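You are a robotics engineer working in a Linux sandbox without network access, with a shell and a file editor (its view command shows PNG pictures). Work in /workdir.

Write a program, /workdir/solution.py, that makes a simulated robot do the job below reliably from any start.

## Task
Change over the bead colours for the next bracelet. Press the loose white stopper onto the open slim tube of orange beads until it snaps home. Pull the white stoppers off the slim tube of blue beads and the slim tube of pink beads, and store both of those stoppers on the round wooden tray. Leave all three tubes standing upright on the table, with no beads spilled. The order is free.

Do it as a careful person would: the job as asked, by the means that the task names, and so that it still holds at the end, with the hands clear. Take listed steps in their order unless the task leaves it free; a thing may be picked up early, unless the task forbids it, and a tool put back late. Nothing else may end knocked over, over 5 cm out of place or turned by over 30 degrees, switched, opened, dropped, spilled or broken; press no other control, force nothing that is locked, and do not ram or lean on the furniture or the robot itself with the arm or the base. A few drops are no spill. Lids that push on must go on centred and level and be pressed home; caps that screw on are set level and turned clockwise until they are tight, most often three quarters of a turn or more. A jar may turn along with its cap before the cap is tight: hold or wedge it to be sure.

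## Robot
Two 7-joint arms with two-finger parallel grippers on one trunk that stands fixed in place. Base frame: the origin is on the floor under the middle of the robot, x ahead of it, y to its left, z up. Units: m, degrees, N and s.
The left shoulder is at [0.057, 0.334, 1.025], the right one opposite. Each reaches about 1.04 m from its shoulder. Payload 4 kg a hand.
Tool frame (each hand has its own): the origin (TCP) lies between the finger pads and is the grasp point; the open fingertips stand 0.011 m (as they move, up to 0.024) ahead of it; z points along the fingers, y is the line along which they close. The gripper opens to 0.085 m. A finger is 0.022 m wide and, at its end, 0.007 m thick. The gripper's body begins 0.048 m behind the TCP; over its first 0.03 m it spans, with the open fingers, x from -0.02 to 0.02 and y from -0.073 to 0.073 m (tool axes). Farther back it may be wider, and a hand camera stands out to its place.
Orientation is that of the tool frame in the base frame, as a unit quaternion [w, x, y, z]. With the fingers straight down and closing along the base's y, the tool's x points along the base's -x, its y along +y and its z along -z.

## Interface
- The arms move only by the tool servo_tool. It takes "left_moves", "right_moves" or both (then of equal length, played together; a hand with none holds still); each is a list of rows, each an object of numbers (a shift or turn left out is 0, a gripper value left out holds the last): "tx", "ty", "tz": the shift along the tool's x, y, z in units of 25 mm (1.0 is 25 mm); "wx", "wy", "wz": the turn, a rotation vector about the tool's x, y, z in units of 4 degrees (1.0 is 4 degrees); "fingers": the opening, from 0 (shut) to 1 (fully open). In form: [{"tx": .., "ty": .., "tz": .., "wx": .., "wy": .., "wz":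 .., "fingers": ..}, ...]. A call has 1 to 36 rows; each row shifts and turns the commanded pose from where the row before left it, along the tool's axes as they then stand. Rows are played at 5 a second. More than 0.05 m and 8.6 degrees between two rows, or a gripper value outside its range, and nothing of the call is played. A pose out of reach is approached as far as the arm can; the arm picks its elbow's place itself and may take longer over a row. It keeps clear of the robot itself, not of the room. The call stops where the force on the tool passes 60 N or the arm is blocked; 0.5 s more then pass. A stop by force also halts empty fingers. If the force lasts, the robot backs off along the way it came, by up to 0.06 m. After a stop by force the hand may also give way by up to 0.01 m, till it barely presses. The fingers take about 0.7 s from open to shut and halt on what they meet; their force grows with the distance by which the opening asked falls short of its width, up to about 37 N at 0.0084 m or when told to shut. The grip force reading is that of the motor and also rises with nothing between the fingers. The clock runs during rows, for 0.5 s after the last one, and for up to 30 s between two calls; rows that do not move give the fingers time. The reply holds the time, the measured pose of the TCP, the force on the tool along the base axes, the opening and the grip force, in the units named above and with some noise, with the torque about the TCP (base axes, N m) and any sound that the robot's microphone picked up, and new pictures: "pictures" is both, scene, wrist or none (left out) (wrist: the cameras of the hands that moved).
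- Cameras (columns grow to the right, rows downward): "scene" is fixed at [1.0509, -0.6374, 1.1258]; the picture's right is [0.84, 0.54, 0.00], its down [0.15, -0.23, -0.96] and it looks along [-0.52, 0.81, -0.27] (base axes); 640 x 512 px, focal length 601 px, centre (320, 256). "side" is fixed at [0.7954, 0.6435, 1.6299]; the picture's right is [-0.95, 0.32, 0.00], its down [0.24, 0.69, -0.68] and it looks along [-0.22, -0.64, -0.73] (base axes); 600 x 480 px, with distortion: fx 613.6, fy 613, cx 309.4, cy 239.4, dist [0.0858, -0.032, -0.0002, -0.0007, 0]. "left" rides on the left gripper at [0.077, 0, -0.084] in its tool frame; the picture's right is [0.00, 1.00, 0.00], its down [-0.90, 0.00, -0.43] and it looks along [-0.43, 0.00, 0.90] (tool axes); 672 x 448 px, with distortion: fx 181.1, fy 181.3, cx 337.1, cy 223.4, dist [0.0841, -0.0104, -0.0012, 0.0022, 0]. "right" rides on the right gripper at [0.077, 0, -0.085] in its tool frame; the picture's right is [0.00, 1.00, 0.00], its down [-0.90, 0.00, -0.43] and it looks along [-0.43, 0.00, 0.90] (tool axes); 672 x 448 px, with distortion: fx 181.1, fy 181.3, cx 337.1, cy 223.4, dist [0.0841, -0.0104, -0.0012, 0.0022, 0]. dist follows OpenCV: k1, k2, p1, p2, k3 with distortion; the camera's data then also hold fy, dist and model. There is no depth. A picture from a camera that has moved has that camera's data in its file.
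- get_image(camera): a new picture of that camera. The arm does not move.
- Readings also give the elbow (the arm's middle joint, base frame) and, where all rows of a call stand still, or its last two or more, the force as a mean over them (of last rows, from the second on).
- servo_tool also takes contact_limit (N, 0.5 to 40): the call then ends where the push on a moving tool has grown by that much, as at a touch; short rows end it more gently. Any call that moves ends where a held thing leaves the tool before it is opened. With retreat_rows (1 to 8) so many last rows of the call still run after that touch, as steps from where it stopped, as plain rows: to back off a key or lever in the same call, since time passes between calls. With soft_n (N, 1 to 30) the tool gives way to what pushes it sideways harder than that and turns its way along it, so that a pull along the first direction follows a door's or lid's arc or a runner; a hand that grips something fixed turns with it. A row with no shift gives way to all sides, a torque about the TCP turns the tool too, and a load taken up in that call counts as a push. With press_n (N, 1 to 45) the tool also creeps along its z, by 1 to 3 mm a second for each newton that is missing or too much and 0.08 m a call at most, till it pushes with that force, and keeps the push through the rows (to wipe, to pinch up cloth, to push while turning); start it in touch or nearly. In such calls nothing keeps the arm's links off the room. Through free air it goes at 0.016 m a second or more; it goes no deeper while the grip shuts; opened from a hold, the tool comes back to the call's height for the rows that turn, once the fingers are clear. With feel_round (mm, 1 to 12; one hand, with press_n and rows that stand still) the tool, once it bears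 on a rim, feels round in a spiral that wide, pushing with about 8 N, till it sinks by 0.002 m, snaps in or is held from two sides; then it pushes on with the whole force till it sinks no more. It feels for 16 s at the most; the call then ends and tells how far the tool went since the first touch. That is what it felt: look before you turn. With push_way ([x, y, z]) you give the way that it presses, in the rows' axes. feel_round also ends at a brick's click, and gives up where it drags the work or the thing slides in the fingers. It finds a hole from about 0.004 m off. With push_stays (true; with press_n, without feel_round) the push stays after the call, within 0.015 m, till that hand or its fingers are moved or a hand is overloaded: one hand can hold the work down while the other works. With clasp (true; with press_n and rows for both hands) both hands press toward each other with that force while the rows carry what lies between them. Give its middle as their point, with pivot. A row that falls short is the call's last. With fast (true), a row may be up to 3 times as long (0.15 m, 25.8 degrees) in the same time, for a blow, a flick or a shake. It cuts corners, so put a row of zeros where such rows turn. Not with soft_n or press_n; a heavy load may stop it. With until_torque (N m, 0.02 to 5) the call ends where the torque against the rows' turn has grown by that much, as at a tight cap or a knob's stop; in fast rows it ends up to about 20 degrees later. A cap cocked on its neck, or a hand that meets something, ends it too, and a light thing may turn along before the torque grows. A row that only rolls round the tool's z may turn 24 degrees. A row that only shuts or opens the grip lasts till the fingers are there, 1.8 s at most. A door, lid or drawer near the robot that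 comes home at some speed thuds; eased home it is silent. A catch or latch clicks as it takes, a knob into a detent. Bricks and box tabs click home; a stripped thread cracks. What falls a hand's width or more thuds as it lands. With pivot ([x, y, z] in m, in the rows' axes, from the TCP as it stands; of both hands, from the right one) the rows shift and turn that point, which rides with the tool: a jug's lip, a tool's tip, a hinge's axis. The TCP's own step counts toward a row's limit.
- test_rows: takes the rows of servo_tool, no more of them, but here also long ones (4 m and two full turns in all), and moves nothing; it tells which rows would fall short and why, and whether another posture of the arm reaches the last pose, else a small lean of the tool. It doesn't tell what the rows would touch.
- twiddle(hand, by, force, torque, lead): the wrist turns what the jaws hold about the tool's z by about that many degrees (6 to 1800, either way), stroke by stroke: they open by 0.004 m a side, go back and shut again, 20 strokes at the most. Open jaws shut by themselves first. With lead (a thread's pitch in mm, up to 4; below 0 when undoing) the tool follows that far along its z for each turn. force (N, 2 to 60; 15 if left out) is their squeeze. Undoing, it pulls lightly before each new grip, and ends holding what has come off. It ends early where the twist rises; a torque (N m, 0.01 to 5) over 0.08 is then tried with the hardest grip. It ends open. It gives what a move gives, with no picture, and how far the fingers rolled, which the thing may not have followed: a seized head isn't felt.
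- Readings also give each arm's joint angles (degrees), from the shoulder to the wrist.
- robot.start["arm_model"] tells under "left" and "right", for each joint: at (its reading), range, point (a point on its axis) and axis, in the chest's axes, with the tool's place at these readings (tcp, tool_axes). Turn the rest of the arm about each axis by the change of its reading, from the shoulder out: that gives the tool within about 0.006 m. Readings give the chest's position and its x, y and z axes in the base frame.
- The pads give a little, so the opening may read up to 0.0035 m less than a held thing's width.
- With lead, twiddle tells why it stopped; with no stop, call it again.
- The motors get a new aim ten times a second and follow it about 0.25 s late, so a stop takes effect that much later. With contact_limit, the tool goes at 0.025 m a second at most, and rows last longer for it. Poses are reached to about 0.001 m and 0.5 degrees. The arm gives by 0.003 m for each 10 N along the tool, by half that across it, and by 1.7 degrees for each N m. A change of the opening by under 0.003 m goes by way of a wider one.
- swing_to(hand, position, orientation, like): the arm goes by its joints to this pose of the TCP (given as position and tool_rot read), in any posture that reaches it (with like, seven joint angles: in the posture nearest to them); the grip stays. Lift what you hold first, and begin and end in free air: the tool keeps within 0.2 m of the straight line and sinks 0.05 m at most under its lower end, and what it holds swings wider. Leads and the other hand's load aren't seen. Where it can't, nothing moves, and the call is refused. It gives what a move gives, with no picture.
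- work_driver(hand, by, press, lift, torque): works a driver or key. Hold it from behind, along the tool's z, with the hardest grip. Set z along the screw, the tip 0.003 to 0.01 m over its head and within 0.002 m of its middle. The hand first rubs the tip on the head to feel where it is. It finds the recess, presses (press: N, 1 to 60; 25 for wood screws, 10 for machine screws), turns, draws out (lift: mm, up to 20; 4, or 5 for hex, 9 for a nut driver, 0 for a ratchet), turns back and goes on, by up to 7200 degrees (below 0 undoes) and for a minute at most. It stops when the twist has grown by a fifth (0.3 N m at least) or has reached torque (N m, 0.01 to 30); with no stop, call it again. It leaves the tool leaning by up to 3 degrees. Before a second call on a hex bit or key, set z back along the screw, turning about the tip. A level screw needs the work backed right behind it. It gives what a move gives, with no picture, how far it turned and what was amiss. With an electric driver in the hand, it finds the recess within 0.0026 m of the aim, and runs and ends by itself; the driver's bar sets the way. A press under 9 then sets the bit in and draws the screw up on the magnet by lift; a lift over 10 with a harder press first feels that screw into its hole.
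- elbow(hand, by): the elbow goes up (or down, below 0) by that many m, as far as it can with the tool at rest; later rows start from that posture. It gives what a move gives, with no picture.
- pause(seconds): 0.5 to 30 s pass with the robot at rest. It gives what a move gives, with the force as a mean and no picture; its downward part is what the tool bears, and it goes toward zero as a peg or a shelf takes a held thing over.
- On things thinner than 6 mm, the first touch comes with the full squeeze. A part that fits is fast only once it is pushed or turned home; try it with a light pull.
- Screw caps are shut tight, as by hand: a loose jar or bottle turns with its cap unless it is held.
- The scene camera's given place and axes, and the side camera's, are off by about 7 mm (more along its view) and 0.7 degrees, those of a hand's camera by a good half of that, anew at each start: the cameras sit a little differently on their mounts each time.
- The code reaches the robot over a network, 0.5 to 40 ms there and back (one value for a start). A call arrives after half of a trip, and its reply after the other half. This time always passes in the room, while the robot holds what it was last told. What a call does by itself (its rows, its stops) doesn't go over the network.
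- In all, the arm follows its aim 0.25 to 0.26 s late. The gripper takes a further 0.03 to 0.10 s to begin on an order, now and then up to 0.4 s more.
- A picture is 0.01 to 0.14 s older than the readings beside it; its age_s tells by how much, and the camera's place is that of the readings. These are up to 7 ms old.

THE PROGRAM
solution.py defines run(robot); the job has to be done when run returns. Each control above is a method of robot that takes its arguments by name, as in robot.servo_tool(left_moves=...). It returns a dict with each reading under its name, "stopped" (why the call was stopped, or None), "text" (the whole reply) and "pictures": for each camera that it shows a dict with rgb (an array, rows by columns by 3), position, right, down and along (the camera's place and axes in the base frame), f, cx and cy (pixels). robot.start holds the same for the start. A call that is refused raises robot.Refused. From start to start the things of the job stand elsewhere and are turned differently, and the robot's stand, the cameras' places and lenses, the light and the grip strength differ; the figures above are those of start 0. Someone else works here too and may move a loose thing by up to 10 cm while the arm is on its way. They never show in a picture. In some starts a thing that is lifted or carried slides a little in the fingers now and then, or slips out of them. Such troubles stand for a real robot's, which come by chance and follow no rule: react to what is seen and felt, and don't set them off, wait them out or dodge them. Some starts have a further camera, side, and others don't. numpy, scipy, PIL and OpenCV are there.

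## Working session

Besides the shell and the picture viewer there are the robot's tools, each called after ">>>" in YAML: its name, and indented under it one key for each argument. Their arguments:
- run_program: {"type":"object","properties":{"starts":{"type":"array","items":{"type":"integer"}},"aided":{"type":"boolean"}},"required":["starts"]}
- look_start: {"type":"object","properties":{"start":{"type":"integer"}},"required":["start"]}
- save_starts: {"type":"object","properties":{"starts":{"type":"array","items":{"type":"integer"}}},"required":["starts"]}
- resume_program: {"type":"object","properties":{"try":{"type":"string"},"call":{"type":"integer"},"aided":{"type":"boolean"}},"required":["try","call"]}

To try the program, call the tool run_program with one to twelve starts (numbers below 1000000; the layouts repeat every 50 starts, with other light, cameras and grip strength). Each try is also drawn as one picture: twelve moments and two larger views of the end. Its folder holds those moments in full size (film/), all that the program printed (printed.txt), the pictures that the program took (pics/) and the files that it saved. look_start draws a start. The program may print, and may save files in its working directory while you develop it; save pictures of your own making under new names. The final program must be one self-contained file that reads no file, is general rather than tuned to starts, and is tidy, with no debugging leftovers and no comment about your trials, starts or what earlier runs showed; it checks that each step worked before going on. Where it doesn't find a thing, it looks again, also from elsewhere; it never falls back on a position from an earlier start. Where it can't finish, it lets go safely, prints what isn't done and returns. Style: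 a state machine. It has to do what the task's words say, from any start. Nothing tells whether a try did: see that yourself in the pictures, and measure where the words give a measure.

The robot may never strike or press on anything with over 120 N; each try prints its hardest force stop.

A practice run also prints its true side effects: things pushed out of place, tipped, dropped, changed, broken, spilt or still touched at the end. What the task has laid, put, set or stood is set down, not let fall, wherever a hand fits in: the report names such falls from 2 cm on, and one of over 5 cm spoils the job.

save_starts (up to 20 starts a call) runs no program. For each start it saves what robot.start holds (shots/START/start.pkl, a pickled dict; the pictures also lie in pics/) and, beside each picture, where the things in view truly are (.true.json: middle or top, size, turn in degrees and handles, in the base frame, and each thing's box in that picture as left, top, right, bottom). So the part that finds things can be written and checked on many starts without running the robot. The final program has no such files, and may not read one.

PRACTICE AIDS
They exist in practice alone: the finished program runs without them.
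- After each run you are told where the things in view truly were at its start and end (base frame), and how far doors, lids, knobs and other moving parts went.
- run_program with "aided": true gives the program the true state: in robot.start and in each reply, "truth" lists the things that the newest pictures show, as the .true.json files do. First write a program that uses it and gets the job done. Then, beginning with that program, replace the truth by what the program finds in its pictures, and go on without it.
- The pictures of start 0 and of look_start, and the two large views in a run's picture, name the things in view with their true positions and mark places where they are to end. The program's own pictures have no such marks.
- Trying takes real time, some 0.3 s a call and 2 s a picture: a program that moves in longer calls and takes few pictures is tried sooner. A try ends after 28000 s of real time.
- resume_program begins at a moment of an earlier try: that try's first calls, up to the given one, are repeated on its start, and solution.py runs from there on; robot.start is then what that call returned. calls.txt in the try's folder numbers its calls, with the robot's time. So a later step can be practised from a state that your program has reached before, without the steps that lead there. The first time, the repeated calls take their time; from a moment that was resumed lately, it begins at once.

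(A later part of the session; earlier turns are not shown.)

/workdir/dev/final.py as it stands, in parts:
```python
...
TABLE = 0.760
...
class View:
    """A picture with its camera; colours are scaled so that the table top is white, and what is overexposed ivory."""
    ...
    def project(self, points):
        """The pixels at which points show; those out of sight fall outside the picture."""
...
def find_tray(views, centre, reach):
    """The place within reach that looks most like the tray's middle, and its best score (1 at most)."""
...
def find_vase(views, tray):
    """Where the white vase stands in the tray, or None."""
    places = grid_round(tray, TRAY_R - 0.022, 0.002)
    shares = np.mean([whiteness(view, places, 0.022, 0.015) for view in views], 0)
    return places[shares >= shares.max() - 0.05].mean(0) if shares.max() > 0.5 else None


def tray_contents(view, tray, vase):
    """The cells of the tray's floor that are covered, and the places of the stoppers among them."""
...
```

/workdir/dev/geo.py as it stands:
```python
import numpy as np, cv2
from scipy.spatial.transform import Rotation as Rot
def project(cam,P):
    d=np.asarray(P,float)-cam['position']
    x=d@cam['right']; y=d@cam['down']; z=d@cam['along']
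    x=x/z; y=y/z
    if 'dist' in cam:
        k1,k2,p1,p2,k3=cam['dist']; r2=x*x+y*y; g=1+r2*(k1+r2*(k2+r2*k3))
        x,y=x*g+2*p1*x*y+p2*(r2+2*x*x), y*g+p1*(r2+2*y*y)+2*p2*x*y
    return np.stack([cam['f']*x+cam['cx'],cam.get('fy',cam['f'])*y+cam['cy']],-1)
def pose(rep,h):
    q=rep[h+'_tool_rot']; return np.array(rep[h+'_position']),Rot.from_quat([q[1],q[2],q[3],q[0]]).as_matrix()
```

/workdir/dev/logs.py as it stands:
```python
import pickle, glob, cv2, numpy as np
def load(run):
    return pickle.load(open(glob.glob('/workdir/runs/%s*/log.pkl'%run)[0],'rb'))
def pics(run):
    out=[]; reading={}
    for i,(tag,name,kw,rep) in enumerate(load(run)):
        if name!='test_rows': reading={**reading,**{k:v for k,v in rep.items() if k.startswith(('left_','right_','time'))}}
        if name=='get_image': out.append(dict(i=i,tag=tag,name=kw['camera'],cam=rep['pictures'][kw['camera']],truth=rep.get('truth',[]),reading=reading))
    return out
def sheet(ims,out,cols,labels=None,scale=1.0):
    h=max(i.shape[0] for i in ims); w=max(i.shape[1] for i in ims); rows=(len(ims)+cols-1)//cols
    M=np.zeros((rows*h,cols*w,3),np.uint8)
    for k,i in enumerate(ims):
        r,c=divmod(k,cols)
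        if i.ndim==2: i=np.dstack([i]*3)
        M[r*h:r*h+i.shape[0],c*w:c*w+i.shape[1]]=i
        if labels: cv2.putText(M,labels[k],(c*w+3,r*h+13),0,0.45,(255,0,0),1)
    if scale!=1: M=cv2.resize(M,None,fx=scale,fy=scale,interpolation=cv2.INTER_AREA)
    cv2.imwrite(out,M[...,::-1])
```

```bash
cd /workdir; for s in 104 105 108 110; do echo "=== $s"; cat runs/024_start$s/printed.txt | head -30; echo; tail -40 runs/024_start$s/notes.txt | cut -c1-200; done; cat dev/h_moved.py; cat dev/d_tail.py
```

```text
=== 104
loose [-0.0319 -0.0315]
INSPECT: no stopper where one was seen
HOLD: test drop
Giving up on the orange tube's stopper: it can't be taken off the tray
tube pink [-0.048  -0.0273]
HOLD: the pink tube may have been moved
tray pink [-0.0738  0.0174]
STORE: the tray has been moved
Not done: the orange tube's stopper is pressed home
212.2 wake survey find recover survey find inspect pick recover survey find fetch scout hold pull store scout recover survey scout hold pull recover survey scout store check

7 14.9 survey -> CHOOSE {'o': ([ 0.7611, -0.0697]), 'b': ([0.649 , 0.1267]), 'p': ([0.7269, 0.3238])} tray [0.8795 0.0825] vase [0.8555 0.0517] edge 0.520 (cpu 1.2)
11 17.1 find -> CHOOSE [ 0.67  -0.072] rest 0 0 margin 1.11 (cpu 3.5)
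11 HOOK loose [-0.0319 -0.0315]
11 17.1 choose -> INSPECT Grasp(hand='left', heading=(-50.0), pick=55.0, put=55.0, z=0.762) (cpu 0.2)
15   !! inspect no stopper where one was seen
15 23.5 recover -> SURVEY  (cpu 0.0)
19 27.2 survey -> CHOOSE {'o': ([ 0.761 , -0.0706]), 'b': ([0.6482, 0.1267]), 'p': ([0.7263, 0.3221])} tray [0.881 0.081] vase [0.8561 0.0516] edge 0.520 (cpu 0.9)
24 30.5 find -> CHOOSE [ 0.673 -0.072] rest 0 0 margin 1.05 (cpu 2.9)
24 30.5 choose -> INSPECT Grasp(hand='left', heading=(-50.0), pick=55.0, put=55.0, z=0.762) (cpu 0.1)
32 39.7 inspect -> PICK [ 0.6703 -0.0699] rest 0 0 margin 1.51 (cpu 0.7)
37 46.3 pick -> WITHDRAW Grip(hand='left', lean=(55.0), width=0.0203, level=True, head=([-0.0035,  0.    ,  0.0198])) (cpu 0.0)
39 48.7 choose -> HOLD Stance(hold=((80.0), 70.0), pinch=((-50.0), (55.0))) (cpu 0.0)
51 64.2 recover -> SURVEY  (cpu 0.0)
56 68.2 survey -> CHOOSE {'o': ([ 0.7648, -0.0662]), 'b': ([0.6472, 0.1262]), 'p': ([0.7263, 0.3219])} tray [0.878  0.0795] vase [0.854  0.0542] edge 0.520 (cpu 1.1)
64 76.7 find -> CHOOSE  (cpu 3.4)
67 77.7 fetch -> CHOOSE  (cpu 0.8)
70 79.5 scout -> CHOOSE  (cpu 1.3)
70 79.5 choose -> HOLD Stance(hold=((70.0), 70.0), pinch=((-60.0), 55.0)) (cpu 0.1)
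80 92.7 hold -> PULL [0.6498 0.129 ] w 0.0183 (cpu 0.2)
84    98.5 ['heard: pop']
85 99.9 pull -> WITHDRAW Grip(hand='left', lean=(55.0), width=0.02, level=True, head=([-0.0052, -0.    ,  0.0153])) (cpu 0.0)
105 127.0 store -> CHOOSE  (cpu 0.4)
108 128.0 scout -> CHOOSE  (cpu 1.0)
108 128.0 choose -> HOLD Stance(hold=((30.0), 70.0), pinch=((-80.0), 55.0)) (cpu 0.0)
108 HOOK tube [-0.048  -0.0273]
113   !! hold the pink tube may have been moved
113 134.1 recover -> SURVEY  (cpu 0.0)
118 139.3 survey -> CHOOSE {'o': ([ 0.76  , -0.0702]), 'b': ([0.6492, 0.1261]), 'p': ([0.7252, 0.3219])} tray [0.881  0.0795] vase [0.8555 0.0517] edge 0.520 (cpu 0.9)
121 143.5 scout -> CHOOSE  (cpu 0.9)
121 143.5 choose -> HOLD Stance(hold=((30.0), 70.0), pinch=((-80.0), 55.0)) (cpu 0.0)
132 158.4 hold -> PULL [0.7274 0.3271] w 0.0184 (cpu 0.2)
137    165.3 ['heard: pop']
138 166.2 pull -> WITHDRAW Grip(hand='left', lean=(55.0), width=0.0205, level=True, head=([-0.0044, -0.    ,  0.0141])) (cpu 0.0)
142 HOOK tray [-0.0738  0.0174]
147   !! store the tray has been moved
147 179.5 recover -> SURVEY  (cpu 0.0)
152 182.9 survey -> CHOOSE {'o': ([ 0.7623, -0.0687]), 'b': ([0.6512, 0.1294]), 'p': ([0.7287, 0.3253])} tray [0.884 0.081] vase [0.8548 0.0534] edge 0.520 (cpu 0.9)
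156 187.0 scout -> CHOOSE  (cpu 0.9)
172 205.0 store -> CHOOSE  (cpu 0.4)
180 212.2 check -> DONE  (cpu 1.1)
=== 105
loose [0.008  0.0204]
INSPECT: no stopper where one was seen
HOLD: test drop
FETCH: the fingers found no stopper
FETCH: the fingers found no stopper
Giving up on the orange tube's stopper: it can't be taken off the tray
tray blue [0.0158 0.0553]
STORE: the tray has been moved
SCOUT: no free spot on the tray
SCOUT: no free spot on the tray
SCOUT: no free spot on the tray
SCOUT: no free spot on the tray
tube pink [ 0.0419 -0.0732]
HOLD: the pink tube is not where it was
Not done: the orange tube's stopper is pressed home
408.2 wake survey find recover survey find inspect pick recover survey find recover survey find recover survey find fetch scout hold pull recover survey scout store recover survey recover survey recover survey recover survey scout recover survey scout hold pull store check

90 123.3 recover -> SURVEY  (cpu 0.0)
95 127.2 survey -> CHOOSE {'o': ([ 0.6859, -0.3966]), 'p': ([0.545, 0.001]), 'b': ([0.6954, 0.144 ])} tray [ 0.8325 -0.016 ] vase [ 0.8051 -0.0466] edge 0.478 (cpu 0.9)
102 135.4 find -> CHOOSE  (cpu 3.6)
105 137.2 fetch -> CHOOSE  (cpu 1.2)
108 139.4 scout -> CHOOSE  (cpu 0.9)
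108 139.4 choose -> HOLD Stance(hold=((70.0), 62.0), pinch=((-80.0), 55.0)) (cpu 0.1)
117 151.6 hold -> PULL [0.6939 0.14  ] w 0.019 (cpu 0.2)
122    158.6 ['heard: pop']
123 159.5 pull -> WITHDRAW Grip(hand='left', lean=(55.0), width=0.0197, level=True, head=([-0.004 ,  0.    ,  0.0169])) (cpu 0.0)
126 HOOK tray [0.0158 0.0553]
130   !! store the tray has been moved
130 168.6 recover -> SURVEY  (cpu 0.0)
134 173.1 survey -> CHOOSE {'o': ([ 0.6862, -0.3966]), 'p': ([ 0.5447, -0.0002]), 'b': ([0.696 , 0.1437])} tray [ 0.8325 -0.016 ] vase [ 0.8034 -0.0463] edge 0.478 (cpu 1.0)
137 177.2 scout -> CHOOSE  (cpu 0.9)
152 193.8 store -> CHOOSE  (cpu 0.4)
155   !! scout no free spot on the tray
155 194.9 recover -> SURVEY  (cpu 0.0)
159 227.8 survey -> CHOOSE {'o': ([ 0.6867, -0.3963]), 'p': ([0.5451, 0.0004]), 'b': ([0.6966, 0.1438])} tray [ 0.831 -0.012] vase [ 0.8044 -0.0457] edge 0.478 (cpu 1.0)
162   !! scout no free spot on the tray
162 231.7 recover -> SURVEY  (cpu 0.0)
166 264.6 survey -> CHOOSE {'o': ([ 0.6871, -0.3973]), 'p': ([ 0.5449, -0.0004]), 'b': ([0.6967, 0.1435])} tray [ 0.8325 -0.0175] vase [ 0.8043 -0.0471] edge 0.478 (cpu 0.9)
169   !! scout no free spot on the tray
169 267.9 recover -> SURVEY  (cpu 0.0)
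174 306.4 survey -> CHOOSE {'o': ([ 0.6866, -0.3966]), 'p': ([ 0.5447, -0.0003]), 'b': ([0.6964, 0.144 ])} tray [ 0.8325 -0.015 ] vase [ 0.8051 -0.0467] edge 0.478 (cpu 0.9)
177   !! scout no free spot on the tray
177 309.4 recover -> SURVEY  (cpu 0.0)
181 342.3 survey -> CHOOSE {'o': ([ 0.6879, -0.3971]), 'p': ([ 0.5451, -0.0004]), 'b': ([0.6968, 0.1435])} tray [ 0.8325 -0.015 ] vase [ 0.8053 -0.0467] edge 0.478 (cpu 0.7)
184 345.9 scout -> CHOOSE  (cpu 0.4)
184 345.9 choose -> HOLD Stance(hold=((70.0), 70.0), pinch=((-60.0), 55.0)) (cpu 0.0)
184 HOOK tube [ 0.0419 -0.0732]
188   !! hold the pink tube is not where it was
188 349.3 recover -> SURVEY  (cpu 0.0)
192 352.7 survey -> CHOOSE {'o': ([ 0.6891, -0.3974]), 'p': ([ 0.545 , -0.0003]), 'b': ([0.6968, 0.1439])} tray [ 0.831 -0.013] vase [ 0.8051 -0.0462] edge 0.478 (cpu 0.8)
195 356.4 scout -> CHOOSE  (cpu 0.5)
195 356.4 choose -> HOLD Stance(hold=((70.0), 70.0), pinch=((-60.0), 55.0)) (cpu 0.0)
204 366.4 hold -> PULL [ 0.5439 -0.0023] w 0.0184 (cpu 0.2)
209    373.8 ['heard: pop']
210 374.7 pull -> WITHDRAW Grip(hand='left', lean=(55.0), width=0.0206, level=True, head=([-0.0023, -0.    ,  0.0159])) (cpu 0.0)
227 400.3 store -> CHOOSE  (cpu 0.3)
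235 408.2 check -> DONE  (cpu 0.8)
=== 108
loose [0.0096 0.0125]
HOLD: test drop
Giving up on the orange tube's stopper: it can't be taken off the tray
tray pink [-0.0173  0.0306]
STORE: the tray has been moved
Not done: the orange tube's stopper is pressed home
168.8 wake survey find inspect pick recover survey find fetch scout hold pull store scout hold pull recover survey scout store check

3 14.7 wake -> SURVEY  (cpu 0.0)
7 15.6 survey -> CHOOSE {'o': ([ 0.7792, -0.2415]), 'b': ([0.6965, 0.1781]), 'p': ([0.6561, 0.3535])} tray [0.8765 0.025 ] vase [0.8576 0.0022] edge 0.520 (cpu 1.3)
11 17.9 find -> CHOOSE [ 0.673 -0.123] rest 0 0 margin 0.59 (cpu 2.9)
11 HOOK loose [0.0096 0.0125]
11 17.9 choose -> INSPECT Grasp(hand='left', heading=(-50.0), pick=55.0, put=55.0, z=0.762) (cpu 0.1)
17 25.8 inspect -> PICK [ 0.6694 -0.1208] rest 0 0 margin 0.81 (cpu 0.7)
21 31.7 pick -> WITHDRAW Grip(hand='left', lean=(55.0), width=0.0205, level=True, head=([-0.0057, -0.    ,  0.0194])) (cpu 0.0)
22 33.4 choose -> HOLD Stance(hold=((70.0), 70.0), pinch=((-60.0), (55.0))) (cpu 0.0)
32 47.3 recover -> SURVEY  (cpu 0.0)
36 51.1 survey -> CHOOSE {'o': ([ 0.7798, -0.2412]), 'b': ([0.6964, 0.1778]), 'p': ([0.656 , 0.3536])} tray [0.8825 0.034 ] vase [0.8577 0.0018] edge 0.520 (cpu 1.0)
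43 59.4 find -> CHOOSE  (cpu 3.1)
46 60.4 fetch -> CHOOSE  (cpu 0.9)
49 62.2 scout -> CHOOSE  (cpu 1.2)
49 62.2 choose -> HOLD Stance(hold=((70.0), 70.0), pinch=((-60.0), 55.0)) (cpu 0.1)
58 73.3 hold -> PULL [0.6947 0.1775] w 0.018 (cpu 0.2)
62    79.4 ['heard: pop']
63 80.8 pull -> WITHDRAW Grip(hand='left', lean=(55.0), width=0.0201, level=True, head=([-0.0032,  0.    ,  0.0161])) (cpu 0.0)
80 104.5 store -> CHOOSE  (cpu 0.4)
83 106.3 scout -> CHOOSE  (cpu 0.8)
83 106.3 choose -> HOLD Stance(hold=((50.0), 70.0), pinch=((-60.0), 55.0)) (cpu 0.0)
92 120.8 hold -> PULL [0.6544 0.3533] w 0.0181 (cpu 0.2)
97    127.6 ['heard: pop']
98 128.5 pull -> WITHDRAW Grip(hand='left', lean=(55.0), width=0.0199, level=True, head=([-0.002 ,  0.    ,  0.0149])) (cpu 0.0)
101 HOOK tray [-0.0173  0.0306]
105   !! store the tray has been moved
105 139.1 recover -> SURVEY  (cpu 0.0)
109 143.4 survey -> CHOOSE {'o': ([ 0.7792, -0.2426]), 'b': ([0.6964, 0.1773]), 'p': ([0.6554, 0.3493])} tray [0.8825 0.034 ] vase [0.8558 0.0011] edge 0.520 (cpu 1.0)
112 147.1 scout -> CHOOSE  (cpu 0.8)
126 163.3 store -> CHOOSE  (cpu 0.4)
132 168.8 check -> DONE  (cpu 1.1)
=== 110
loose [0.0736 0.0409]
INSPECT: no stopper where one was seen
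HOLD: test drop
FETCH: the fingers found no stopper
Giving up on the orange tube's stopper: it can't be taken off the tray
tray blue [-0.0469 -0.0767]
STORE: the tray has been moved
tube pink [ 0.0531 -0.0664]
HOLD: the pink tube is not where it was
Not done: the orange tube's stopper is pressed home
220.4 wake survey find recover survey find inspect pick recover survey find recover survey find fetch scout hold pull recover survey scout store scout recover survey scout hold pull store check

15   !! inspect no stopper where one was seen
15 24.0 recover -> SURVEY  (cpu 0.0)
19 27.2 survey -> CHOOSE {'o': ([ 0.8571, -0.2086]), 'p': ([0.6864, 0.173 ]), 'b': ([ 0.6718, -0.0372])} tray [0.831 0.034] vase [0.8044 0.0015] edge 0.478 (cpu 1.0)
23 29.2 find -> CHOOSE [ 0.622 -0.123] rest 0 0 margin 0.80 (cpu 3.3)
23 29.2 choose -> INSPECT Grasp(hand='left', heading=(-40.0), pick=55.0, put=55.0, z=0.762) (cpu 0.1)
29 37.6 inspect -> PICK [ 0.6201 -0.1211] rest 0 0 margin 0.99 (cpu 0.7)
33 43.4 pick -> WITHDRAW Grip(hand='left', lean=(55.0), width=0.0204, level=True, head=([-0.0054, -0.    ,  0.0184])) (cpu 0.0)
34 45.2 choose -> HOLD Stance(hold=((60.0), 70.0), pinch=((-50.0), (55.0))) (cpu 0.0)
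44 60.0 recover -> SURVEY  (cpu 0.0)
48 63.2 survey -> CHOOSE {'o': ([ 0.8571, -0.2088]), 'p': ([0.686 , 0.1727]), 'b': ([ 0.6711, -0.0373])} tray [0.8295 0.0325] vase [0.8033 0.002 ] edge 0.478 (cpu 1.0)
55 70.3 find -> CHOOSE  (cpu 3.1)
63   !! fetch the fingers found no stopper
66 87.7 recover -> SURVEY  (cpu 0.0)
70 90.2 survey -> CHOOSE {'o': ([ 0.8573, -0.2083]), 'p': ([0.6865, 0.1727]), 'b': ([ 0.6715, -0.0365])} tray [0.828 0.031] vase [0.8038 0.0018] edge 0.478 (cpu 1.1)
77 97.4 find -> CHOOSE  (cpu 3.0)
80 98.5 fetch -> CHOOSE  (cpu 1.2)
83 100.6 scout -> CHOOSE  (cpu 1.4)
83 100.6 choose -> HOLD Stance(hold=((70.0), 70.0), pinch=((-60.0), 55.0)) (cpu 0.1)
93 111.7 hold -> PULL [ 0.6692 -0.0368] w 0.0179 (cpu 0.2)
98    118.7 ['heard: pop']
99 119.6 pull -> WITHDRAW Grip(hand='left', lean=(55.0), width=0.0205, level=True, head=([-0.0037,  0.    ,  0.0163])) (cpu 0.0)
103 HOOK tray [-0.0469 -0.0767]
108   !! store the tray has been moved
108 129.5 recover -> SURVEY  (cpu 0.0)
113 134.1 survey -> CHOOSE {'o': ([ 0.857 , -0.2085]), 'p': ([0.686 , 0.1738]), 'b': ([ 0.669, -0.036])} tray [0.8295 0.0325] vase [0.8    0.0025] edge 0.478 (cpu 0.9)
116 137.8 scout -> CHOOSE  (cpu 1.5)
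130 154.9 store -> CHOOSE  (cpu 0.4)
133 155.9 scout -> CHOOSE  (cpu 0.6)
133 155.9 choose -> HOLD Stance(hold=((50.0), 70.0), pinch=((-60.0), 55.0)) (cpu 0.0)
133 HOOK tube [ 0.0531 -0.0664]
137   !! hold the pink tube is not where it was
137 160.5 recover -> SURVEY  (cpu 0.0)
141 163.8 survey -> CHOOSE {'o': ([ 0.8573, -0.2082]), 'p': ([0.6857, 0.1737]), 'b': ([ 0.6692, -0.036 ])} tray [0.828 0.031] vase [0.8041 0.0026] edge 0.478 (cpu 1.0)
144 167.7 scout -> CHOOSE  (cpu 0.8)
144 167.7 choose -> HOLD Stance(hold=((50.0), 70.0), pinch=((-60.0), 55.0)) (cpu 0.0)
155 181.7 hold -> PULL [0.6876 0.1743] w 0.0191 (cpu 0.3)
160    188.9 ['heard: pop']
161 190.4 pull -> WITHDRAW Grip(hand='left', lean=(55.0), width=0.0203, level=True, head=([-0.0024, -0.    ,  0.0161])) (cpu 0.0)
178 213.9 store -> CHOOSE  (cpu 0.4)
184 220.4 check -> DONE  (cpu 1.0)

def HOOK(job, robot):
    """development only: displace beliefs as if things had been moved; drop the orange's stopper on the tray"""
    seed = int(abs(robot.start['left_position'][0]) * 1e4 + robot.start['pictures']['left']['rgb'].sum()) % 100000
    rng = np.random.default_rng(seed); sc = job.scene; rig = job.rig
    def off(): return rng.uniform(.015, .10) * unit(np.float64(rng.uniform(0, 360)))[:2]
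    def clear(xy, but): return xy[0] > sc.edge + .02 and xy[0] < sc.tray[0] and gap_on_plan(xy[None], np.vstack([sc.obstacles(but), sc.rim()]))[0] > .04
    left = {'drop': 1, 'loose': 1, 'tube': rng.choice(COLOURS), 'tray': rng.choice(['blue', 'pink'])}
    survey, find, hold, store, scout = job.survey, job.find, job.hold, job.store, job.scout
    def find2():
        r = find()
        if sc.loose is not None and left.pop('loose', 0):
            for _ in range(50):
                d = off()
                if clear(sc.loose + d, 'loose'): sc.loose = sc.loose + d; robot.say('HOOK loose', d); print('loose', d); break
        return r
    def hold2():
        if job.grip and left.pop('drop', 0):
            robot.tag = 'hook'; job.look_at_tray(); way, _ = best_tray_lane(sc, False); rig.go_over({UPPER: way})
            rig.move({UPPER: [way[1] + [0, 0, rng.uniform(0, .01), 0, 0]]}, STEADY); rig.grip(UPPER, .03, .03); rig.grip(UPPER, 0.0); rig.move({UPPER: way[:1]}, STEADY); robot.tag = ''
            raise Setback('test drop')
        if left.get('tube') == job.colour:
            del left['tube']
            for _ in range(50):
                d = off()
                if clear(sc.tubes[job.colour] + d, job.colour):
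                    s, room = best_stance(sc.with_tube(job.colour, sc.tubes[job.colour] + d), job.colour, [job.stance.pinch[1]])
                    if room > .008: sc.tubes[job.colour] = sc.tubes[job.colour] + d; job.stance = s; robot.say('HOOK tube', d); print('tube', job.colour, d); break
        return hold()
    def store2():
        if left.get('tray') == job.colour:
            del left['tray']; d = off()
            for _ in range(50):
                if d[0] < .02 and spare_reach(UPPER, shifted(job.berth.lane, [*d, 0])).min() > 0: break
                d = off()
            sc.tray = sc.tray + d; sc.vase = sc.vase + d; sc.on_tray = sc.on_tray + d; job.berth = Berth(shifted(job.berth.lane, [*d, 0]), job.berth.count); robot.say('HOOK tray', d); print('tray', job.colour, d)
        return store()
    job.find, job.hold, job.store = find2, hold2, store2


# ---- development logging (not part of the final program)
import pickle, time as _time
np.set_printoptions(precision=4, suppress=True, linewidth=160)

class Logged:
    def __init__(s, robot):
        s._r = robot; s.start = robot.start; s.Refused = robot.Refused; s.log = [('start', 'start', {}, robot.start)]; s.tag = ''; s.notes = []
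    def say(s, *a):
        s.notes.append('%d %s' % (len(s.log), ' '.join(map(str, a))))
    def __getattr__(s, name):
        f = getattr(s._r, name)
        def call(**kw):
            try: rep = f(**kw)
            except s.Refused as e:
                s.say('   REFUSED', name, str(e)[:150]); raise
            s.log.append((s.tag, name, kw, rep))
            extra = [l for l in rep['text'].split('\n') if not l.startswith(('left', 'right', 'time_s', 'chest'))] if name != 'test_rows' else rep['text']
            if name == 'test_rows':
                if 'would fall short' in extra: s.say('   test', extra[:300])
            elif name != 'get_image' and (extra or rep['stopped']): s.say('  ', rep.get('time_s'), str([e[:80] for e in extra]))
            return rep
        return call

def run(robot):
    robot = Logged(robot); job = Job(robot); trail = []
    def wrap(name):
        f = getattr(job, name)
        def g():
            old = robot.tag; outer = not old
            if outer: robot.tag = '%s %s' % (job.todo[0] if job.todo else 'end', name)
            t0 = _time.process_time()
            try:
                r = f()
            except Exception as e:
                if outer: robot.say('  !!', name, e)
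                raise
            finally:
                robot.tag = old
            if outer:
                sc = job.scene; info = ''
                if name == 'survey': info = '%s tray %s vase %s edge %.3f' % ({c[0]: v for c, v in sc.tubes.items()}, sc.tray, sc.vase, sc.edge)
                if name in ('find', 'inspect') and sc.loose is not None:
                    T = np.array([r_[0] for r_ in RESTS]); t, b = likeliest_rest(job.evidence)
                    info = '%s rest %d %d margin %.2f' % (sc.loose, t, b, job.evidence.max() - job.evidence[T != t].max())
                if name == 'choose': info = {State.INSPECT: job.grasp, State.HOLD: job.stance, State.SHIFT: getattr(job, 'move', None)}.get(r, '')
                if name in ('pick', 'pull'): info = job.grip
                if name == 'hold': info = '%s w %s' % (sc.tubes[job.colour], job.rig.width(HOLDER))
                if name not in ('withdraw',) and (name != 'choose' or info):
                    robot.say(job.rig.reading['time_s'], name, '->', r.name, str(info).replace('np.float64', '').replace('array', ''), '(cpu %.1f)' % (_time.process_time() - t0))
                if name not in ('withdraw', 'choose'): trail.append(name)
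            return r
        setattr(job, name, g)
    for state in State:
        if state is not State.DONE: wrap(state.name.lower())
    try:
        if 'HOOK' in globals(): HOOK(job, robot)
        job.run()
    finally:
        print(job.rig.reading['time_s'], ' '.join(trail))
        open('notes.txt', 'w').write('\n'.join(robot.notes) + '\n')
        pickle.dump(robot.log, open('log.pkl', 'wb'))
```

```bash
cd /workdir; export OMP_NUM_THREADS=1; cat dev/t_fetch2.py | head -60; cat dev/show.py; sed -n 50,70p runs/024_start110/calls.txt | cut -c1-220; ls runs/024_start110/pics | head -60
```

```text
from t_case import *
import t_case
sc=make([.834,.031],[(.7,-.15),(.6,.1),(.62,.25)]); sc.loose=None
glue=np.array([sc.tray+np.array(a)+(np.array(b)-a)*t+e*np.array([-.66,.75]) for a,b in (((-.058,.008),(.004,.062)),((-.041,.002),(.02,.056))) for t in np.linspace(0,1,15) for e in (-.005,0,.005)])
def fetch(xy,op):
    o=xy-sc.tray; xy=sc.tray+o*min(1,.05/np.linalg.norm(o))
    cl=sc.clutter()[np.linalg.norm(sc.on_tray-xy,axis=1)>.019]; balls=np.vstack([sc.obstacles(),sc.rim(),cl])
    for h in (.006,.010,.014):
        best=(0.001,None)
        for hand in HANDS:
            opts=[(hd,ln,back) for hd in headings(hand) for ln in (70,62,55,45,30,15,0,-15) for back in (0,.06)]
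            r=sc.margins(hand,[lane(pinch_pose(xy,TABLE+h,hd,ln),back,.025) for hd,ln,back in opts],op,balls)
            if r.max()>best[0]: best=(r.max(),'%s%02d/%4d/%3d'%(hand[0],h*1e3,*opts[r.argmax()][:2]))
        if best[1]: return best[1]
for op in (.032,):
  for x in np.arange(.05,-.026,-.0125):
    row=''
    for y in np.arange(.05,-.051,-.0125):
        xy=sc.tray+[x,y+1e-4]
        if np.hypot(x,y)>.056: row+=' '*14; continue
        if np.linalg.norm(glue-xy,axis=1).min()<.01 or np.linalg.norm(sc.vase-xy)<.027: row+='      ##      '; continue
        sc.on_tray=np.vstack([glue,grid_round(xy,.011,.003)]); row+=' %12s '%(fetch(xy,op) or '--')
    print(row)
import sys
from logs import *
from geo import *
np.set_printoptions(precision=4,suppress=True,linewidth=200)
run=sys.argv[1]; a=int(sys.argv[2]); b=int(sys.argv[3]); hands=sys.argv[4:] or ['left']
for i,(tag,name,kw,rep) in enumerate(load(run)):
    if a<=i<=b and name not in('get_image','test_rows'):
        for h in hands:
            rows=kw.get(h+'_moves',[]); tot=np.array([[r.get(k,0) for k in ('tx','ty','tz')] for r in rows]).sum(0)*25 if rows else None
            p,R=pose(rep,h); hd=np.degrees(np.arctan2(R[0,1],-R[1,1])); ln=np.degrees(np.arctan2(R[2,0],-R[2,2]))
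            print(i,tag,rep['time_s'],h[0],len(rows),None if tot is None else tot.round(1),p,round(hd,1),round(ln,1),'F',rep[h+'_force'],'w',rep[h+'_width'],rep[h+'_joint angles'],(rep['stopped'] or '')[:40])
50 65.1 s get_image
51 65.2 s get_image
52 68.1 s test_rows
53 70.3 s servo_tool
54 70.3 s get_image
55 70.4 s test_rows
56 71.3 s servo_tool
57 71.3 s get_image
58 72.5 s test_rows
59 74.7 s servo_tool
60 76.3 s servo_tool
61 80.8 s servo_tool
62 82.1 s servo_tool
63 83.8 s servo_tool
64 86.3 s servo_tool
65 87.7 s servo_tool
66 87.7 s test_rows
67 90.2 s servo_tool
68 90.2 s get_image
69 90.3 s get_image
70 91.4 s test_rows
000_left.json
000_left.png
000_right.json
000_right.png
000_scene.json
000_scene.png
000_side.json
000_side.png
007_left.json
007_left.png
008_right.json
008_right.png
011_left.json
011_left.png
012_right.json
012_right.png
016_left.json
016_left.png
017_right.json
017_right.png
021_left.json
021_left.png
022_right.json
022_right.png
025_left.json
025_left.png
026_right.json
026_right.png
030_left.json
030_left.png
031_right.json
031_right.png
033_left.json
033_left.png
043_left.json
043_left.png
056_left.json
056_left.png
057_right.json
057_right.png
060_left.json
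060_left.png
061_right.json
061_right.png
065_left.json
065_left.png
068_left.json
068_left.png
082_left.json
082_left.png
083_right.json
083_right.png
086_left.json
086_left.png
087_right.json
087_right.png
091_left.json
091_left.png
094_left.json
094_left.png
```

```bash
cd /workdir/dev; export OMP_NUM_THREADS=1; cat logs.py; cat > t_f3.py <<'E'
import sys,pickle,numpy as np,cv2
from logs import *
from final import *
tiles=[]
for s in (104,105,108,110):
    L=pickle.load(open(f'/workdir/runs/024_start{s}/log.pkl','rb'))
    k=0
    for i,(tag,name,kw,rep) in enumerate(L):
        if name=='get_image' and 'fetch' in tag and k<2:
            k+=1
            p=rep['pictures']['left']; v=View(p); tray,sc=find_tray([v],np.array([.85,.03]),.13)
            vase=find_vase([v],tray); cells,st=tray_contents(v,tray,vase)
            c=v.project(np.append(tray,TABLE)).astype(int)
            im=p['rgb'].copy()
            im=cv2.resize(im[c[1]-65:c[1]+55,c[0]-70:c[0]+70],None,fx=3.5,fy=3.5,interpolation=cv2.INTER_CUBIC)
            for x in st:
                q=((v.project(np.append(x,TABLE+.012))-[c[0]-70,c[1]-65])*3.5).astype(int); cv2.circle(im,tuple(map(int,q)),3,(255,0,0),-1)
            cv2.putText(im,f'{s} {i}',(5,20),0,.7,(255,0,0),2)
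            print(s,i,tray,[x-tray for x in st])
            tiles.append(im)
while len(tiles)%3: tiles.append(tiles[0]*0)
cv2.imwrite('m1.png',np.vstack([np.hstack(tiles[i:i+3]) for i in range(0,len(tiles),3)])[...,::-1])
E
python t_f3.py; python show.py 024_start110 56 64 left right
```

```text
import pickle, glob, cv2, numpy as np
def load(run):
    return pickle.load(open(glob.glob('/workdir/runs/%s*/log.pkl'%run)[0],'rb'))
def pics(run):
    out=[]; reading={}
    for i,(tag,name,kw,rep) in enumerate(load(run)):
        if name!='test_rows': reading={**reading,**{k:v for k,v in rep.items() if k.startswith(('left_','right_','time'))}}
        if name=='get_image': out.append(dict(i=i,tag=tag,name=kw['camera'],cam=rep['pictures'][kw['camera']],truth=rep.get('truth',[]),reading=reading))
    return out
def sheet(ims,out,cols,labels=None,scale=1.0):
    h=max(i.shape[0] for i in ims); w=max(i.shape[1] for i in ims); rows=(len(ims)+cols-1)//cols
    M=np.zeros((rows*h,cols*w,3),np.uint8)
    for k,i in enumerate(ims):
        r,c=divmod(k,cols)
        if i.ndim==2: i=np.dstack([i]*3)
        M[r*h:r*h+i.shape[0],c*w:c*w+i.shape[1]]=i
        if labels: cv2.putText(M,labels[k],(c*w+3,r*h+13),0,0.45,(255,0,0),1)
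    if scale!=1: M=cv2.resize(M,None,fx=scale,fy=scale,interpolation=cv2.INTER_AREA)
    cv2.imwrite(out,M[...,::-1])
104 66 [0.8825 0.078 ] [array([0.01   , 0.05375])]
105 57 [ 0.8365 -0.0135] [array([ 0.05075, -0.028  ])]
105 79 [ 0.8365 -0.0135] [array([ 0.0325, -0.0275])]
108 45 [0.888  0.0325] [array([0.00585714, 0.0455    ])]
110 57 [0.8295 0.0295] [array([0.01072727, 0.04890909])]
110 79 [0.828  0.0295] [array([0.0065, 0.05  ])]
56 orange fetch 71.3 l 2 [ 3.  -1.8  2.7] [0.7466 0.1336 0.94  ] -49.8 41.9 F [0.1, -0.1, 0.2] w 0.0378 [-14.9, 48.3, -36.0, 77.5, -6.4, 29.0, 51.1] 
56 orange fetch 71.3 r 2 [0. 0. 0.] [ 0.4587 -0.4487  0.99  ] 29.9 42.0 F [0.2, 0.0, -0.5] w 0.0379 [-101.5, 44.7, -90.1, 120.5, 24.0, 30.9, 36.0] 
59 orange fetch 74.7 l 8 [36.7 16.3 40. ] [0.784  0.09   0.9398] -10.1 55.0 F [-0.5, -0.8, 0.1] w 0.0321 [28.4, 42.8, 10.1, 91.3, -32.6, -8.9, 20.5] 
59 orange fetch 74.7 r 8 [0. 0. 0.] [ 0.4587 -0.449   0.9899] 29.9 42.0 F [-0.9, 0.0, -0.3] w 0.0379 [-101.5, 44.7, -90.1, 120.5, 24.0, 30.9, 36.0] 
60 orange fetch 76.3 l 5 [-68.7   0.   48.1] [0.7845 0.0896 0.8569] -10.0 55.1 F [-0.1, -0.2, 0.1] w 0.0321 [23.5, 51.3, 2.0, 92.7, -27.1, -20.3, 17.2] 
60 orange fetch 76.3 r 0 None [ 0.4587 -0.4488  0.9899] 29.9 42.0 F [0.6, 0.4, 0.1] w 0.0379 [-101.5, 44.7, -90.1, 120.5, 24.0, 30.9, 36.0] 
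61 orange fetch 80.8 l 20 [-20.5   0.   74.3] [0.833  0.0817 0.797 ] -10.1 55.0 F [0.1, 0.8, -1.3] w 0.0321 [22.3, 61.7, 2.1, 80.9, -26.0, -18.5, 16.8] 
61 orange fetch 80.8 r 0 None [ 0.4588 -0.4488  0.9899] 29.9 42.0 F [-0.4, -0.1, -0.1] w 0.0379 [-101.5, 44.7, -90.1, 120.5, 24.0, 30.9, 36.0] 
62 orange fetch 82.1 l 3 [0 0 0] [0.833  0.0818 0.7975] -10.1 55.0 F [0.5, -0.3, 0.5] w 0.0101 [22.3, 61.6, 2.1, 80.9, -26.0, -18.6, 16.8] 
62 orange fetch 82.1 r 0 None [ 0.4587 -0.4488  0.9899] 29.9 42.0 F [0.2, 0.4, 0.7] w 0.0379 [-101.5, 44.7, -90.1, 120.5, 24.0, 30.9, 36.0] 
63 orange recover 83.8 l 3 [0 0 0] [0.8325 0.0818 0.7967] -10.2 54.9 F [-0.2, 1.0, -0.6] w 0.0315 [22.3, 61.7, 2.1, 81.0, -26.0, -18.6, 16.8] 
63 orange recover 83.8 r 0 None [ 0.4588 -0.4488  0.9899] 29.9 42.0 F [0.5, -0.2, -1.0] w 0.0379 [-101.5, 44.7, -90.1, 120.5, 24.0, 30.9, 36.0] 
64 orange recover 86.3 l 10 [ 20.5  -0.  -74.3] [0.7841 0.0903 0.8558] -10.2 54.9 F [-0.9, -0.3, -0.6] w 0.0315 [23.0, 51.3, 1.3, 92.7, -27.5, -20.3, 18.2] 
64 orange recover 86.3 r 0 None [ 0.4588 -0.4488  0.9899] 29.9 42.0 F [0.9, -1.2, 0.0] w 0.0379 [-101.4, 44.7, -90.1, 120.5, 24.0, 30.9, 36.0] 
```

View /workdir/dev/m1.png

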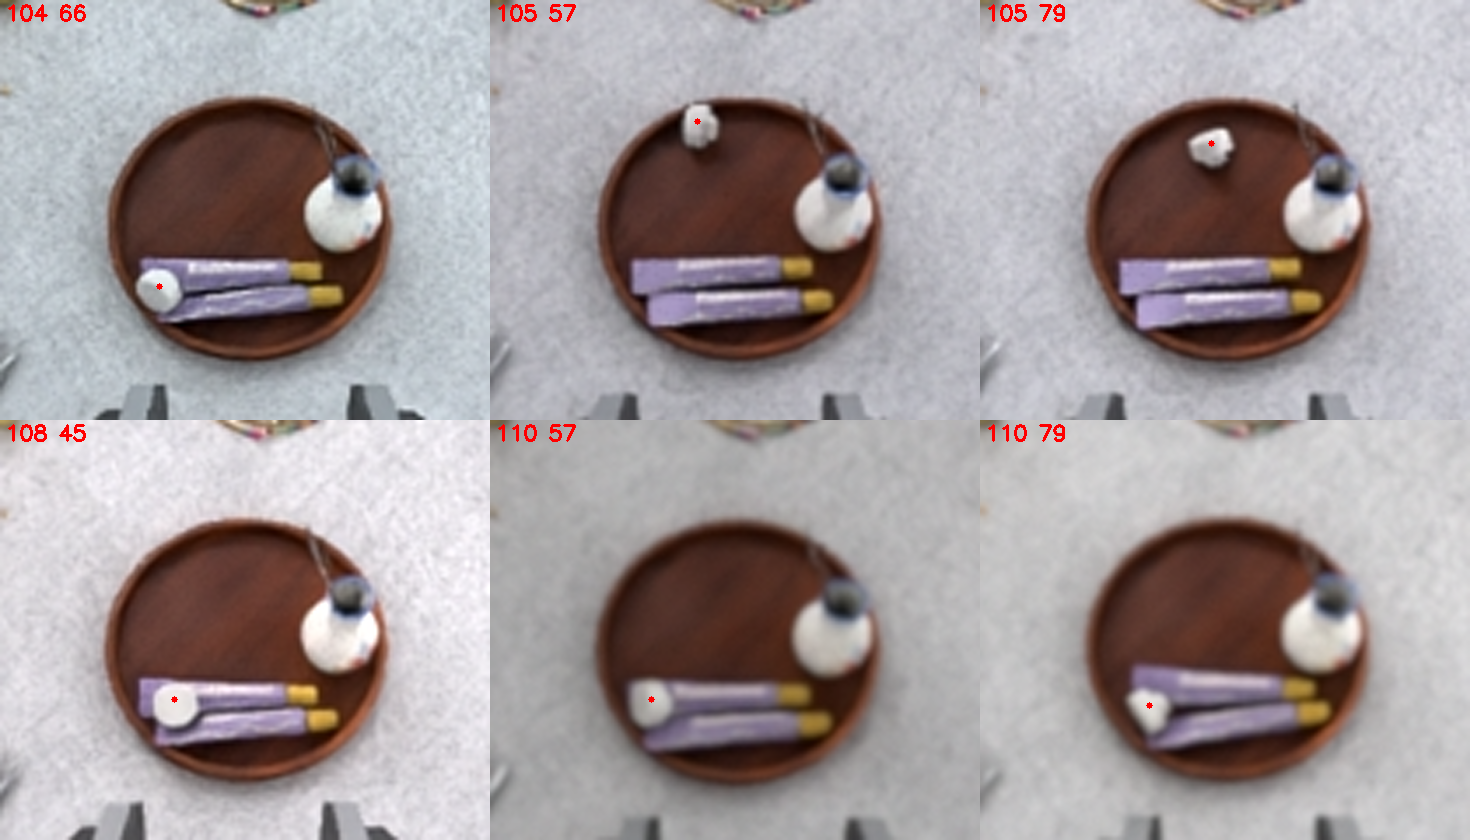

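```bash
cd /workdir/dev; export OMP_NUM_THREADS=1; python show.py 024_start105 57 106 left | cut -c1-170; grep -n "fetch\|heard" ../runs/024_start105/notes.txt | head -20
```

```text
59 orange fetch 78.4 l 14 [-302.   -86.  -339.2] [0.4602 0.4491 0.9896] -30.0 41.9 F [-1.1, -0.8, -0.3] w 0.0379 [-96.1, 25.8, -67.2, 120.5, -26.3, 32.2, 85.8] 
60 orange fetch 80.1 l 0 None [0.4603 0.4492 0.9894] -30.1 41.9 F [0.2, 0.4, 0.4] w 0.0379 [-96.0, 25.8, -67.2, 120.4, -26.3, 32.2, 85.8] 
61 orange fetch 84.5 l 0 None [0.4603 0.4493 0.9894] -30.1 41.9 F [-0.4, -0.1, -1.1] w 0.0379 [-96.0, 25.8, -67.2, 120.4, -26.3, 32.2, 85.8] 
62 orange fetch 85.9 l 0 None [0.4602 0.4492 0.9895] -30.1 41.9 F [0.4, 0.1, 0.4] w 0.0379 [-96.0, 25.9, -67.2, 120.4, -26.3, 32.2, 85.8] 
63 orange recover 87.2 l 0 None [0.4603 0.4492 0.9894] -30.1 41.9 F [0.3, -0.1, -0.4] w 0.0379 [-96.0, 25.9, -67.2, 120.4, -26.3, 32.2, 85.8] 
64 orange recover 89.7 l 0 None [0.4604 0.4492 0.9894] -30.1 41.9 F [0.3, 0.9, -0.3] w 0.0379 [-96.0, 25.9, -67.2, 120.4, -26.3, 32.2, 85.8] 
65 orange recover 91.2 l 0 None [0.4603 0.4492 0.9894] -30.1 41.9 F [-0.4, 0.1, 0.5] w 0.0379 [-96.0, 25.9, -67.2, 120.4, -26.3, 32.2, 85.8] 
67 orange survey 94.5 l 12 [ 77.3 166.  104.4] [0.4685 0.2384 0.9698] -41.8 47.9 F [0.0, 0.2, 0.2] w 0.0379 [-72.8, 32.2, -79.5, 135.1, -36.5, 2.6, 83.5] 
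71 orange find 96.3 l 2 [0. 0. 0.] [0.4685 0.2384 0.9698] -41.8 47.9 F [0.1, -0.1, -0.2] w 0.0379 [-72.8, 32.2, -79.5, 135.1, -36.5, 2.6, 83.5] 
75 orange find 102.4 l 8 [188.5 -90.3 233.9] [0.7447 0.0924 0.9414] -50.0 42.1 F [-0.6, -1.1, 0.0] w 0.0379 [-3.1, 45.1, -20.6, 77.3, -26.3, 29.6, 62.0] 
78 orange fetch 104.2 l 2 [ 3.  -1.8  2.7] [0.7481 0.0885 0.9402] -50.0 42.1 F [0.3, -0.7, -0.1] w 0.0379 [-2.5, 45.6, -20.2, 76.3, -26.1, 29.9, 61.5] 
81 orange fetch 107.7 l 6 [ 69.3 -45.3  82.9] [0.8456 0.0211 0.9417] -70.0 61.9 F [-0.8, 0.1, -0.3] w 0.0318 [-5.2, 72.9, -37.9, 37.1, -27.0, 51.3, 84.0] 
82 orange fetch 108.4 l 1 [-0.8  2.   2.1] [0.8442 0.019  0.9391] -69.9 62.0 F [-0.3, 0.9, 0.2] w 0.0318 [-5.1, 73.1, -38.0, 37.2, -27.1, 51.2, 83.8] 
83 orange fetch 110.9 l 6 [-81.1   0.   43.1] [0.8416 0.0178 0.8476] -70.0 62.0 F [-0.5, 0.1, -0.1] w 0.0318 [-5.9, 80.5, -40.0, 39.1, -27.6, 46.2, 91.7] 
84 orange fetch 115.3 l 19 [-22.1  -0.   71.7] [ 0.8617 -0.0329  0.7928] -70.0 62.0 F [0.1, 0.3, -0.8] w 0.0318 [3.0, 90.4, -38.3, 21.2, -26.8, 50.3, 88.8] 
85 orange fetch 117.0 l 3 [0 0 0] [ 0.8637 -0.0319  0.7965] -69.9 62.2 F [2.1, 0.5, 2.6] w 0.0086 [2.9, 90.2, -38.5, 21.3, -26.9, 50.1, 88.9] 
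86 orange recover 118.4 l 3 [0 0 0] [ 0.8614 -0.0324  0.793 ] -69.7 62.2 F [0.3, -0.6, -0.8] w 0.0321 [2.6, 90.2, -38.7, 22.4, -27.1, 49.4, 89.6] 
87 orange recover 120.9 l 10 [ 22.1   0.  -71.7] [0.843  0.0168 0.8466] -69.7 62.2 F [0.0, -0.1, 0.2] w 0.0321 [-5.9, 80.8, -40.5, 39.0, -27.5, 45.8, 92.0] 
88 orange recover 122.4 l 5 [ 81.1   0.  -43.1] [0.8415 0.0169 0.9379] -69.7 62.2 F [-0.7, -0.5, 0.3] w 0.0321 [-5.5, 72.8, -38.9, 38.9, -26.8, 49.8, 84.3] 
89 orange recover 123.3 l 1 [ 1.4 -3.3 -1.9] [0.8452 0.0183 0.9395] -70.4 61.7 F [0.3, 0.6, -0.6] w 0.0321 [-4.7, 73.4, -38.1, 35.8, -26.2, 52.2, 83.1] 
91 orange survey 126.5 l 12 [-193.8  192.7 -332.5] [0.4728 0.242  0.9697] -42.3 47.7 F [0.2, 0.2, -0.2] w 0.0321 [-72.3, 31.6, -77.6, 134.1, -43.8, 4.6, 91.8] 
92 orange survey 127.2 l 1 [-0.3  3.4 -0.7] [0.4704 0.24   0.9704] -41.8 48.1 F [-0.4, 0.9, -1.0] w 0.0321 [-72.8, 32.3, -79.0, 134.9, -44.2, 2.9, 91.5] 
96 orange find 129.1 l 2 [0. 0. 0.] [0.4703 0.24   0.9704] -41.8 48.1 F [-0.6, -0.5, 0.1] w 0.0321 [-72.8, 32.4, -79.1, 134.9, -44.2, 3.0, 91.6] 
100 orange find 135.4 l 8 [190.5 -89.6 235.9] [0.747  0.0884 0.9417] -49.6 42.1 F [-0.4, 0.1, -0.4] w 0.0321 [-0.1, 44.5, -16.0, 77.0, -31.5, 30.1, 64.9] 
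103 orange fetch 137.2 l 2 [-0.1 -1.4 -0.1] [0.7469 0.088  0.9416] -49.6 42.1 F [-0.4, 0.1, 0.7] w 0.0321 [-0.1, 44.5, -16.0, 77.0, -31.5, 30.1, 64.9] 
106 blue scout 139.4 l 2 [0.  0.7 0. ] [0.7461 0.0879 0.9415] -49.6 42.1 F [-0.1, 0.0, 0.2] w 0.0321 [-0.1, 44.4, -16.0, 77.2, -31.5, 30.0, 64.9] 
17:63   !! fetch the fingers found no stopper
21:86   !! fetch the fingers found no stopper
25:105 137.2 fetch -> CHOOSE  (cpu 1.2)
29:122    158.6 ['heard: pop']
58:209    373.8 ['heard: pop']
```

```bash
cd /workdir/dev; export OMP_NUM_THREADS=1; cat > t_w.py <<'E'
import glob,pickle
for f in sorted(glob.glob('/workdir/runs/0[12][0-9]_*/log.pkl')):
    if int(f.split('/')[3][:3])<16: continue
    try: L=pickle.load(open(f,'rb'))
    except Exception as e: print(f,e); continue
    out=[]
    for i,(tag,name,kw,rep) in enumerate(L):
        if name in('servo_tool',):
            for h in('left','right'):
                w=rep.get(h+'_width',1)
                if w<0.0165: out.append('%d %s %s %.4f'%(i,tag.split(' ')[-1],h[0],w))
    if out: print(f.split('/')[3],'; '.join(out[:9]))
E
timeout 560 python t_w.py
```

```text
016_start1078 23 hold l 0.0003; 86 store l 0.0002; 115 store l 0.0000
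016_start536 61 store l 0.0000
017_start50 58 hook l 0.0000; 59 hook l 0.0000
017_start52 68 hook l 0.0000; 69 hook l 0.0000
017_start54 26 hook l 0.0000; 27 hook l 0.0000
017_start58 63 hook l 0.0000; 64 hook l 0.0000; 128 hook l 0.0003; 129 hook l 0.0003
017_start60 26 hook l 0.0001; 27 hook l 0.0001; 116 hook l 0.0000; 117 hook l 0.0000
017_start62 61 hook l 0.0001; 62 hook l 0.0001
017_start63 96 hook l 0.0000; 97 hook l 0.0000
017_start66 283 hook l 0.0000; 284 hook l 0.0000
017_start7 29 hook l 0.0000; 30 hook l 0.0000
018_start536 919 drag l 0.0001; 920 drag l 0.0001; 921 drag l 0.0001; 922 drag l 0.0001; 923 drag l 0.0001; 937 drag l 0.0000; 938 drag l 0.0000; 939 drag l 0.0000; 940 drag l 0.0000
019_start536 23 hold l 0.0002; 44 withdraw l 0.0000
019_start7 38 lay_down l 0.0000; 62 lay_down r 0.0164; 63 lay_down r 0.0003
019_start9 22 withdraw l 0.0000
023_start34 21 withdraw l 0.0000
023_start536 23 hold l 0.0004
023_start66 65 store l 0.0001
024_start100 41 hook l 0.0000; 42 hook l 0.0000
024_start104 48 hook l 0.0000; 49 hook l 0.0000
024_start105 41 hook l 0.0000; 42 hook l 0.0000; 62 fetch r 0.0087; 85 fetch l 0.0086
024_start108 29 hook l 0.0001; 30 hook l 0.0001
024_start110 41 hook l 0.0002; 42 hook l 0.0002; 62 fetch l 0.0101
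024_start113 41 hook l 0.0001; 42 hook l 0.0001
024_start118 41 hook l 0.0000; 42 hook l 0.0000; 64 fetch l 0.0151; 65 withdraw l 0.0151; 66 withdraw l 0.0151; 68 lay_down l 0.0151; 71 lay_down l 0.0151; 72 lay_down l 0.0151; 73 lay_down l 0.0151
```

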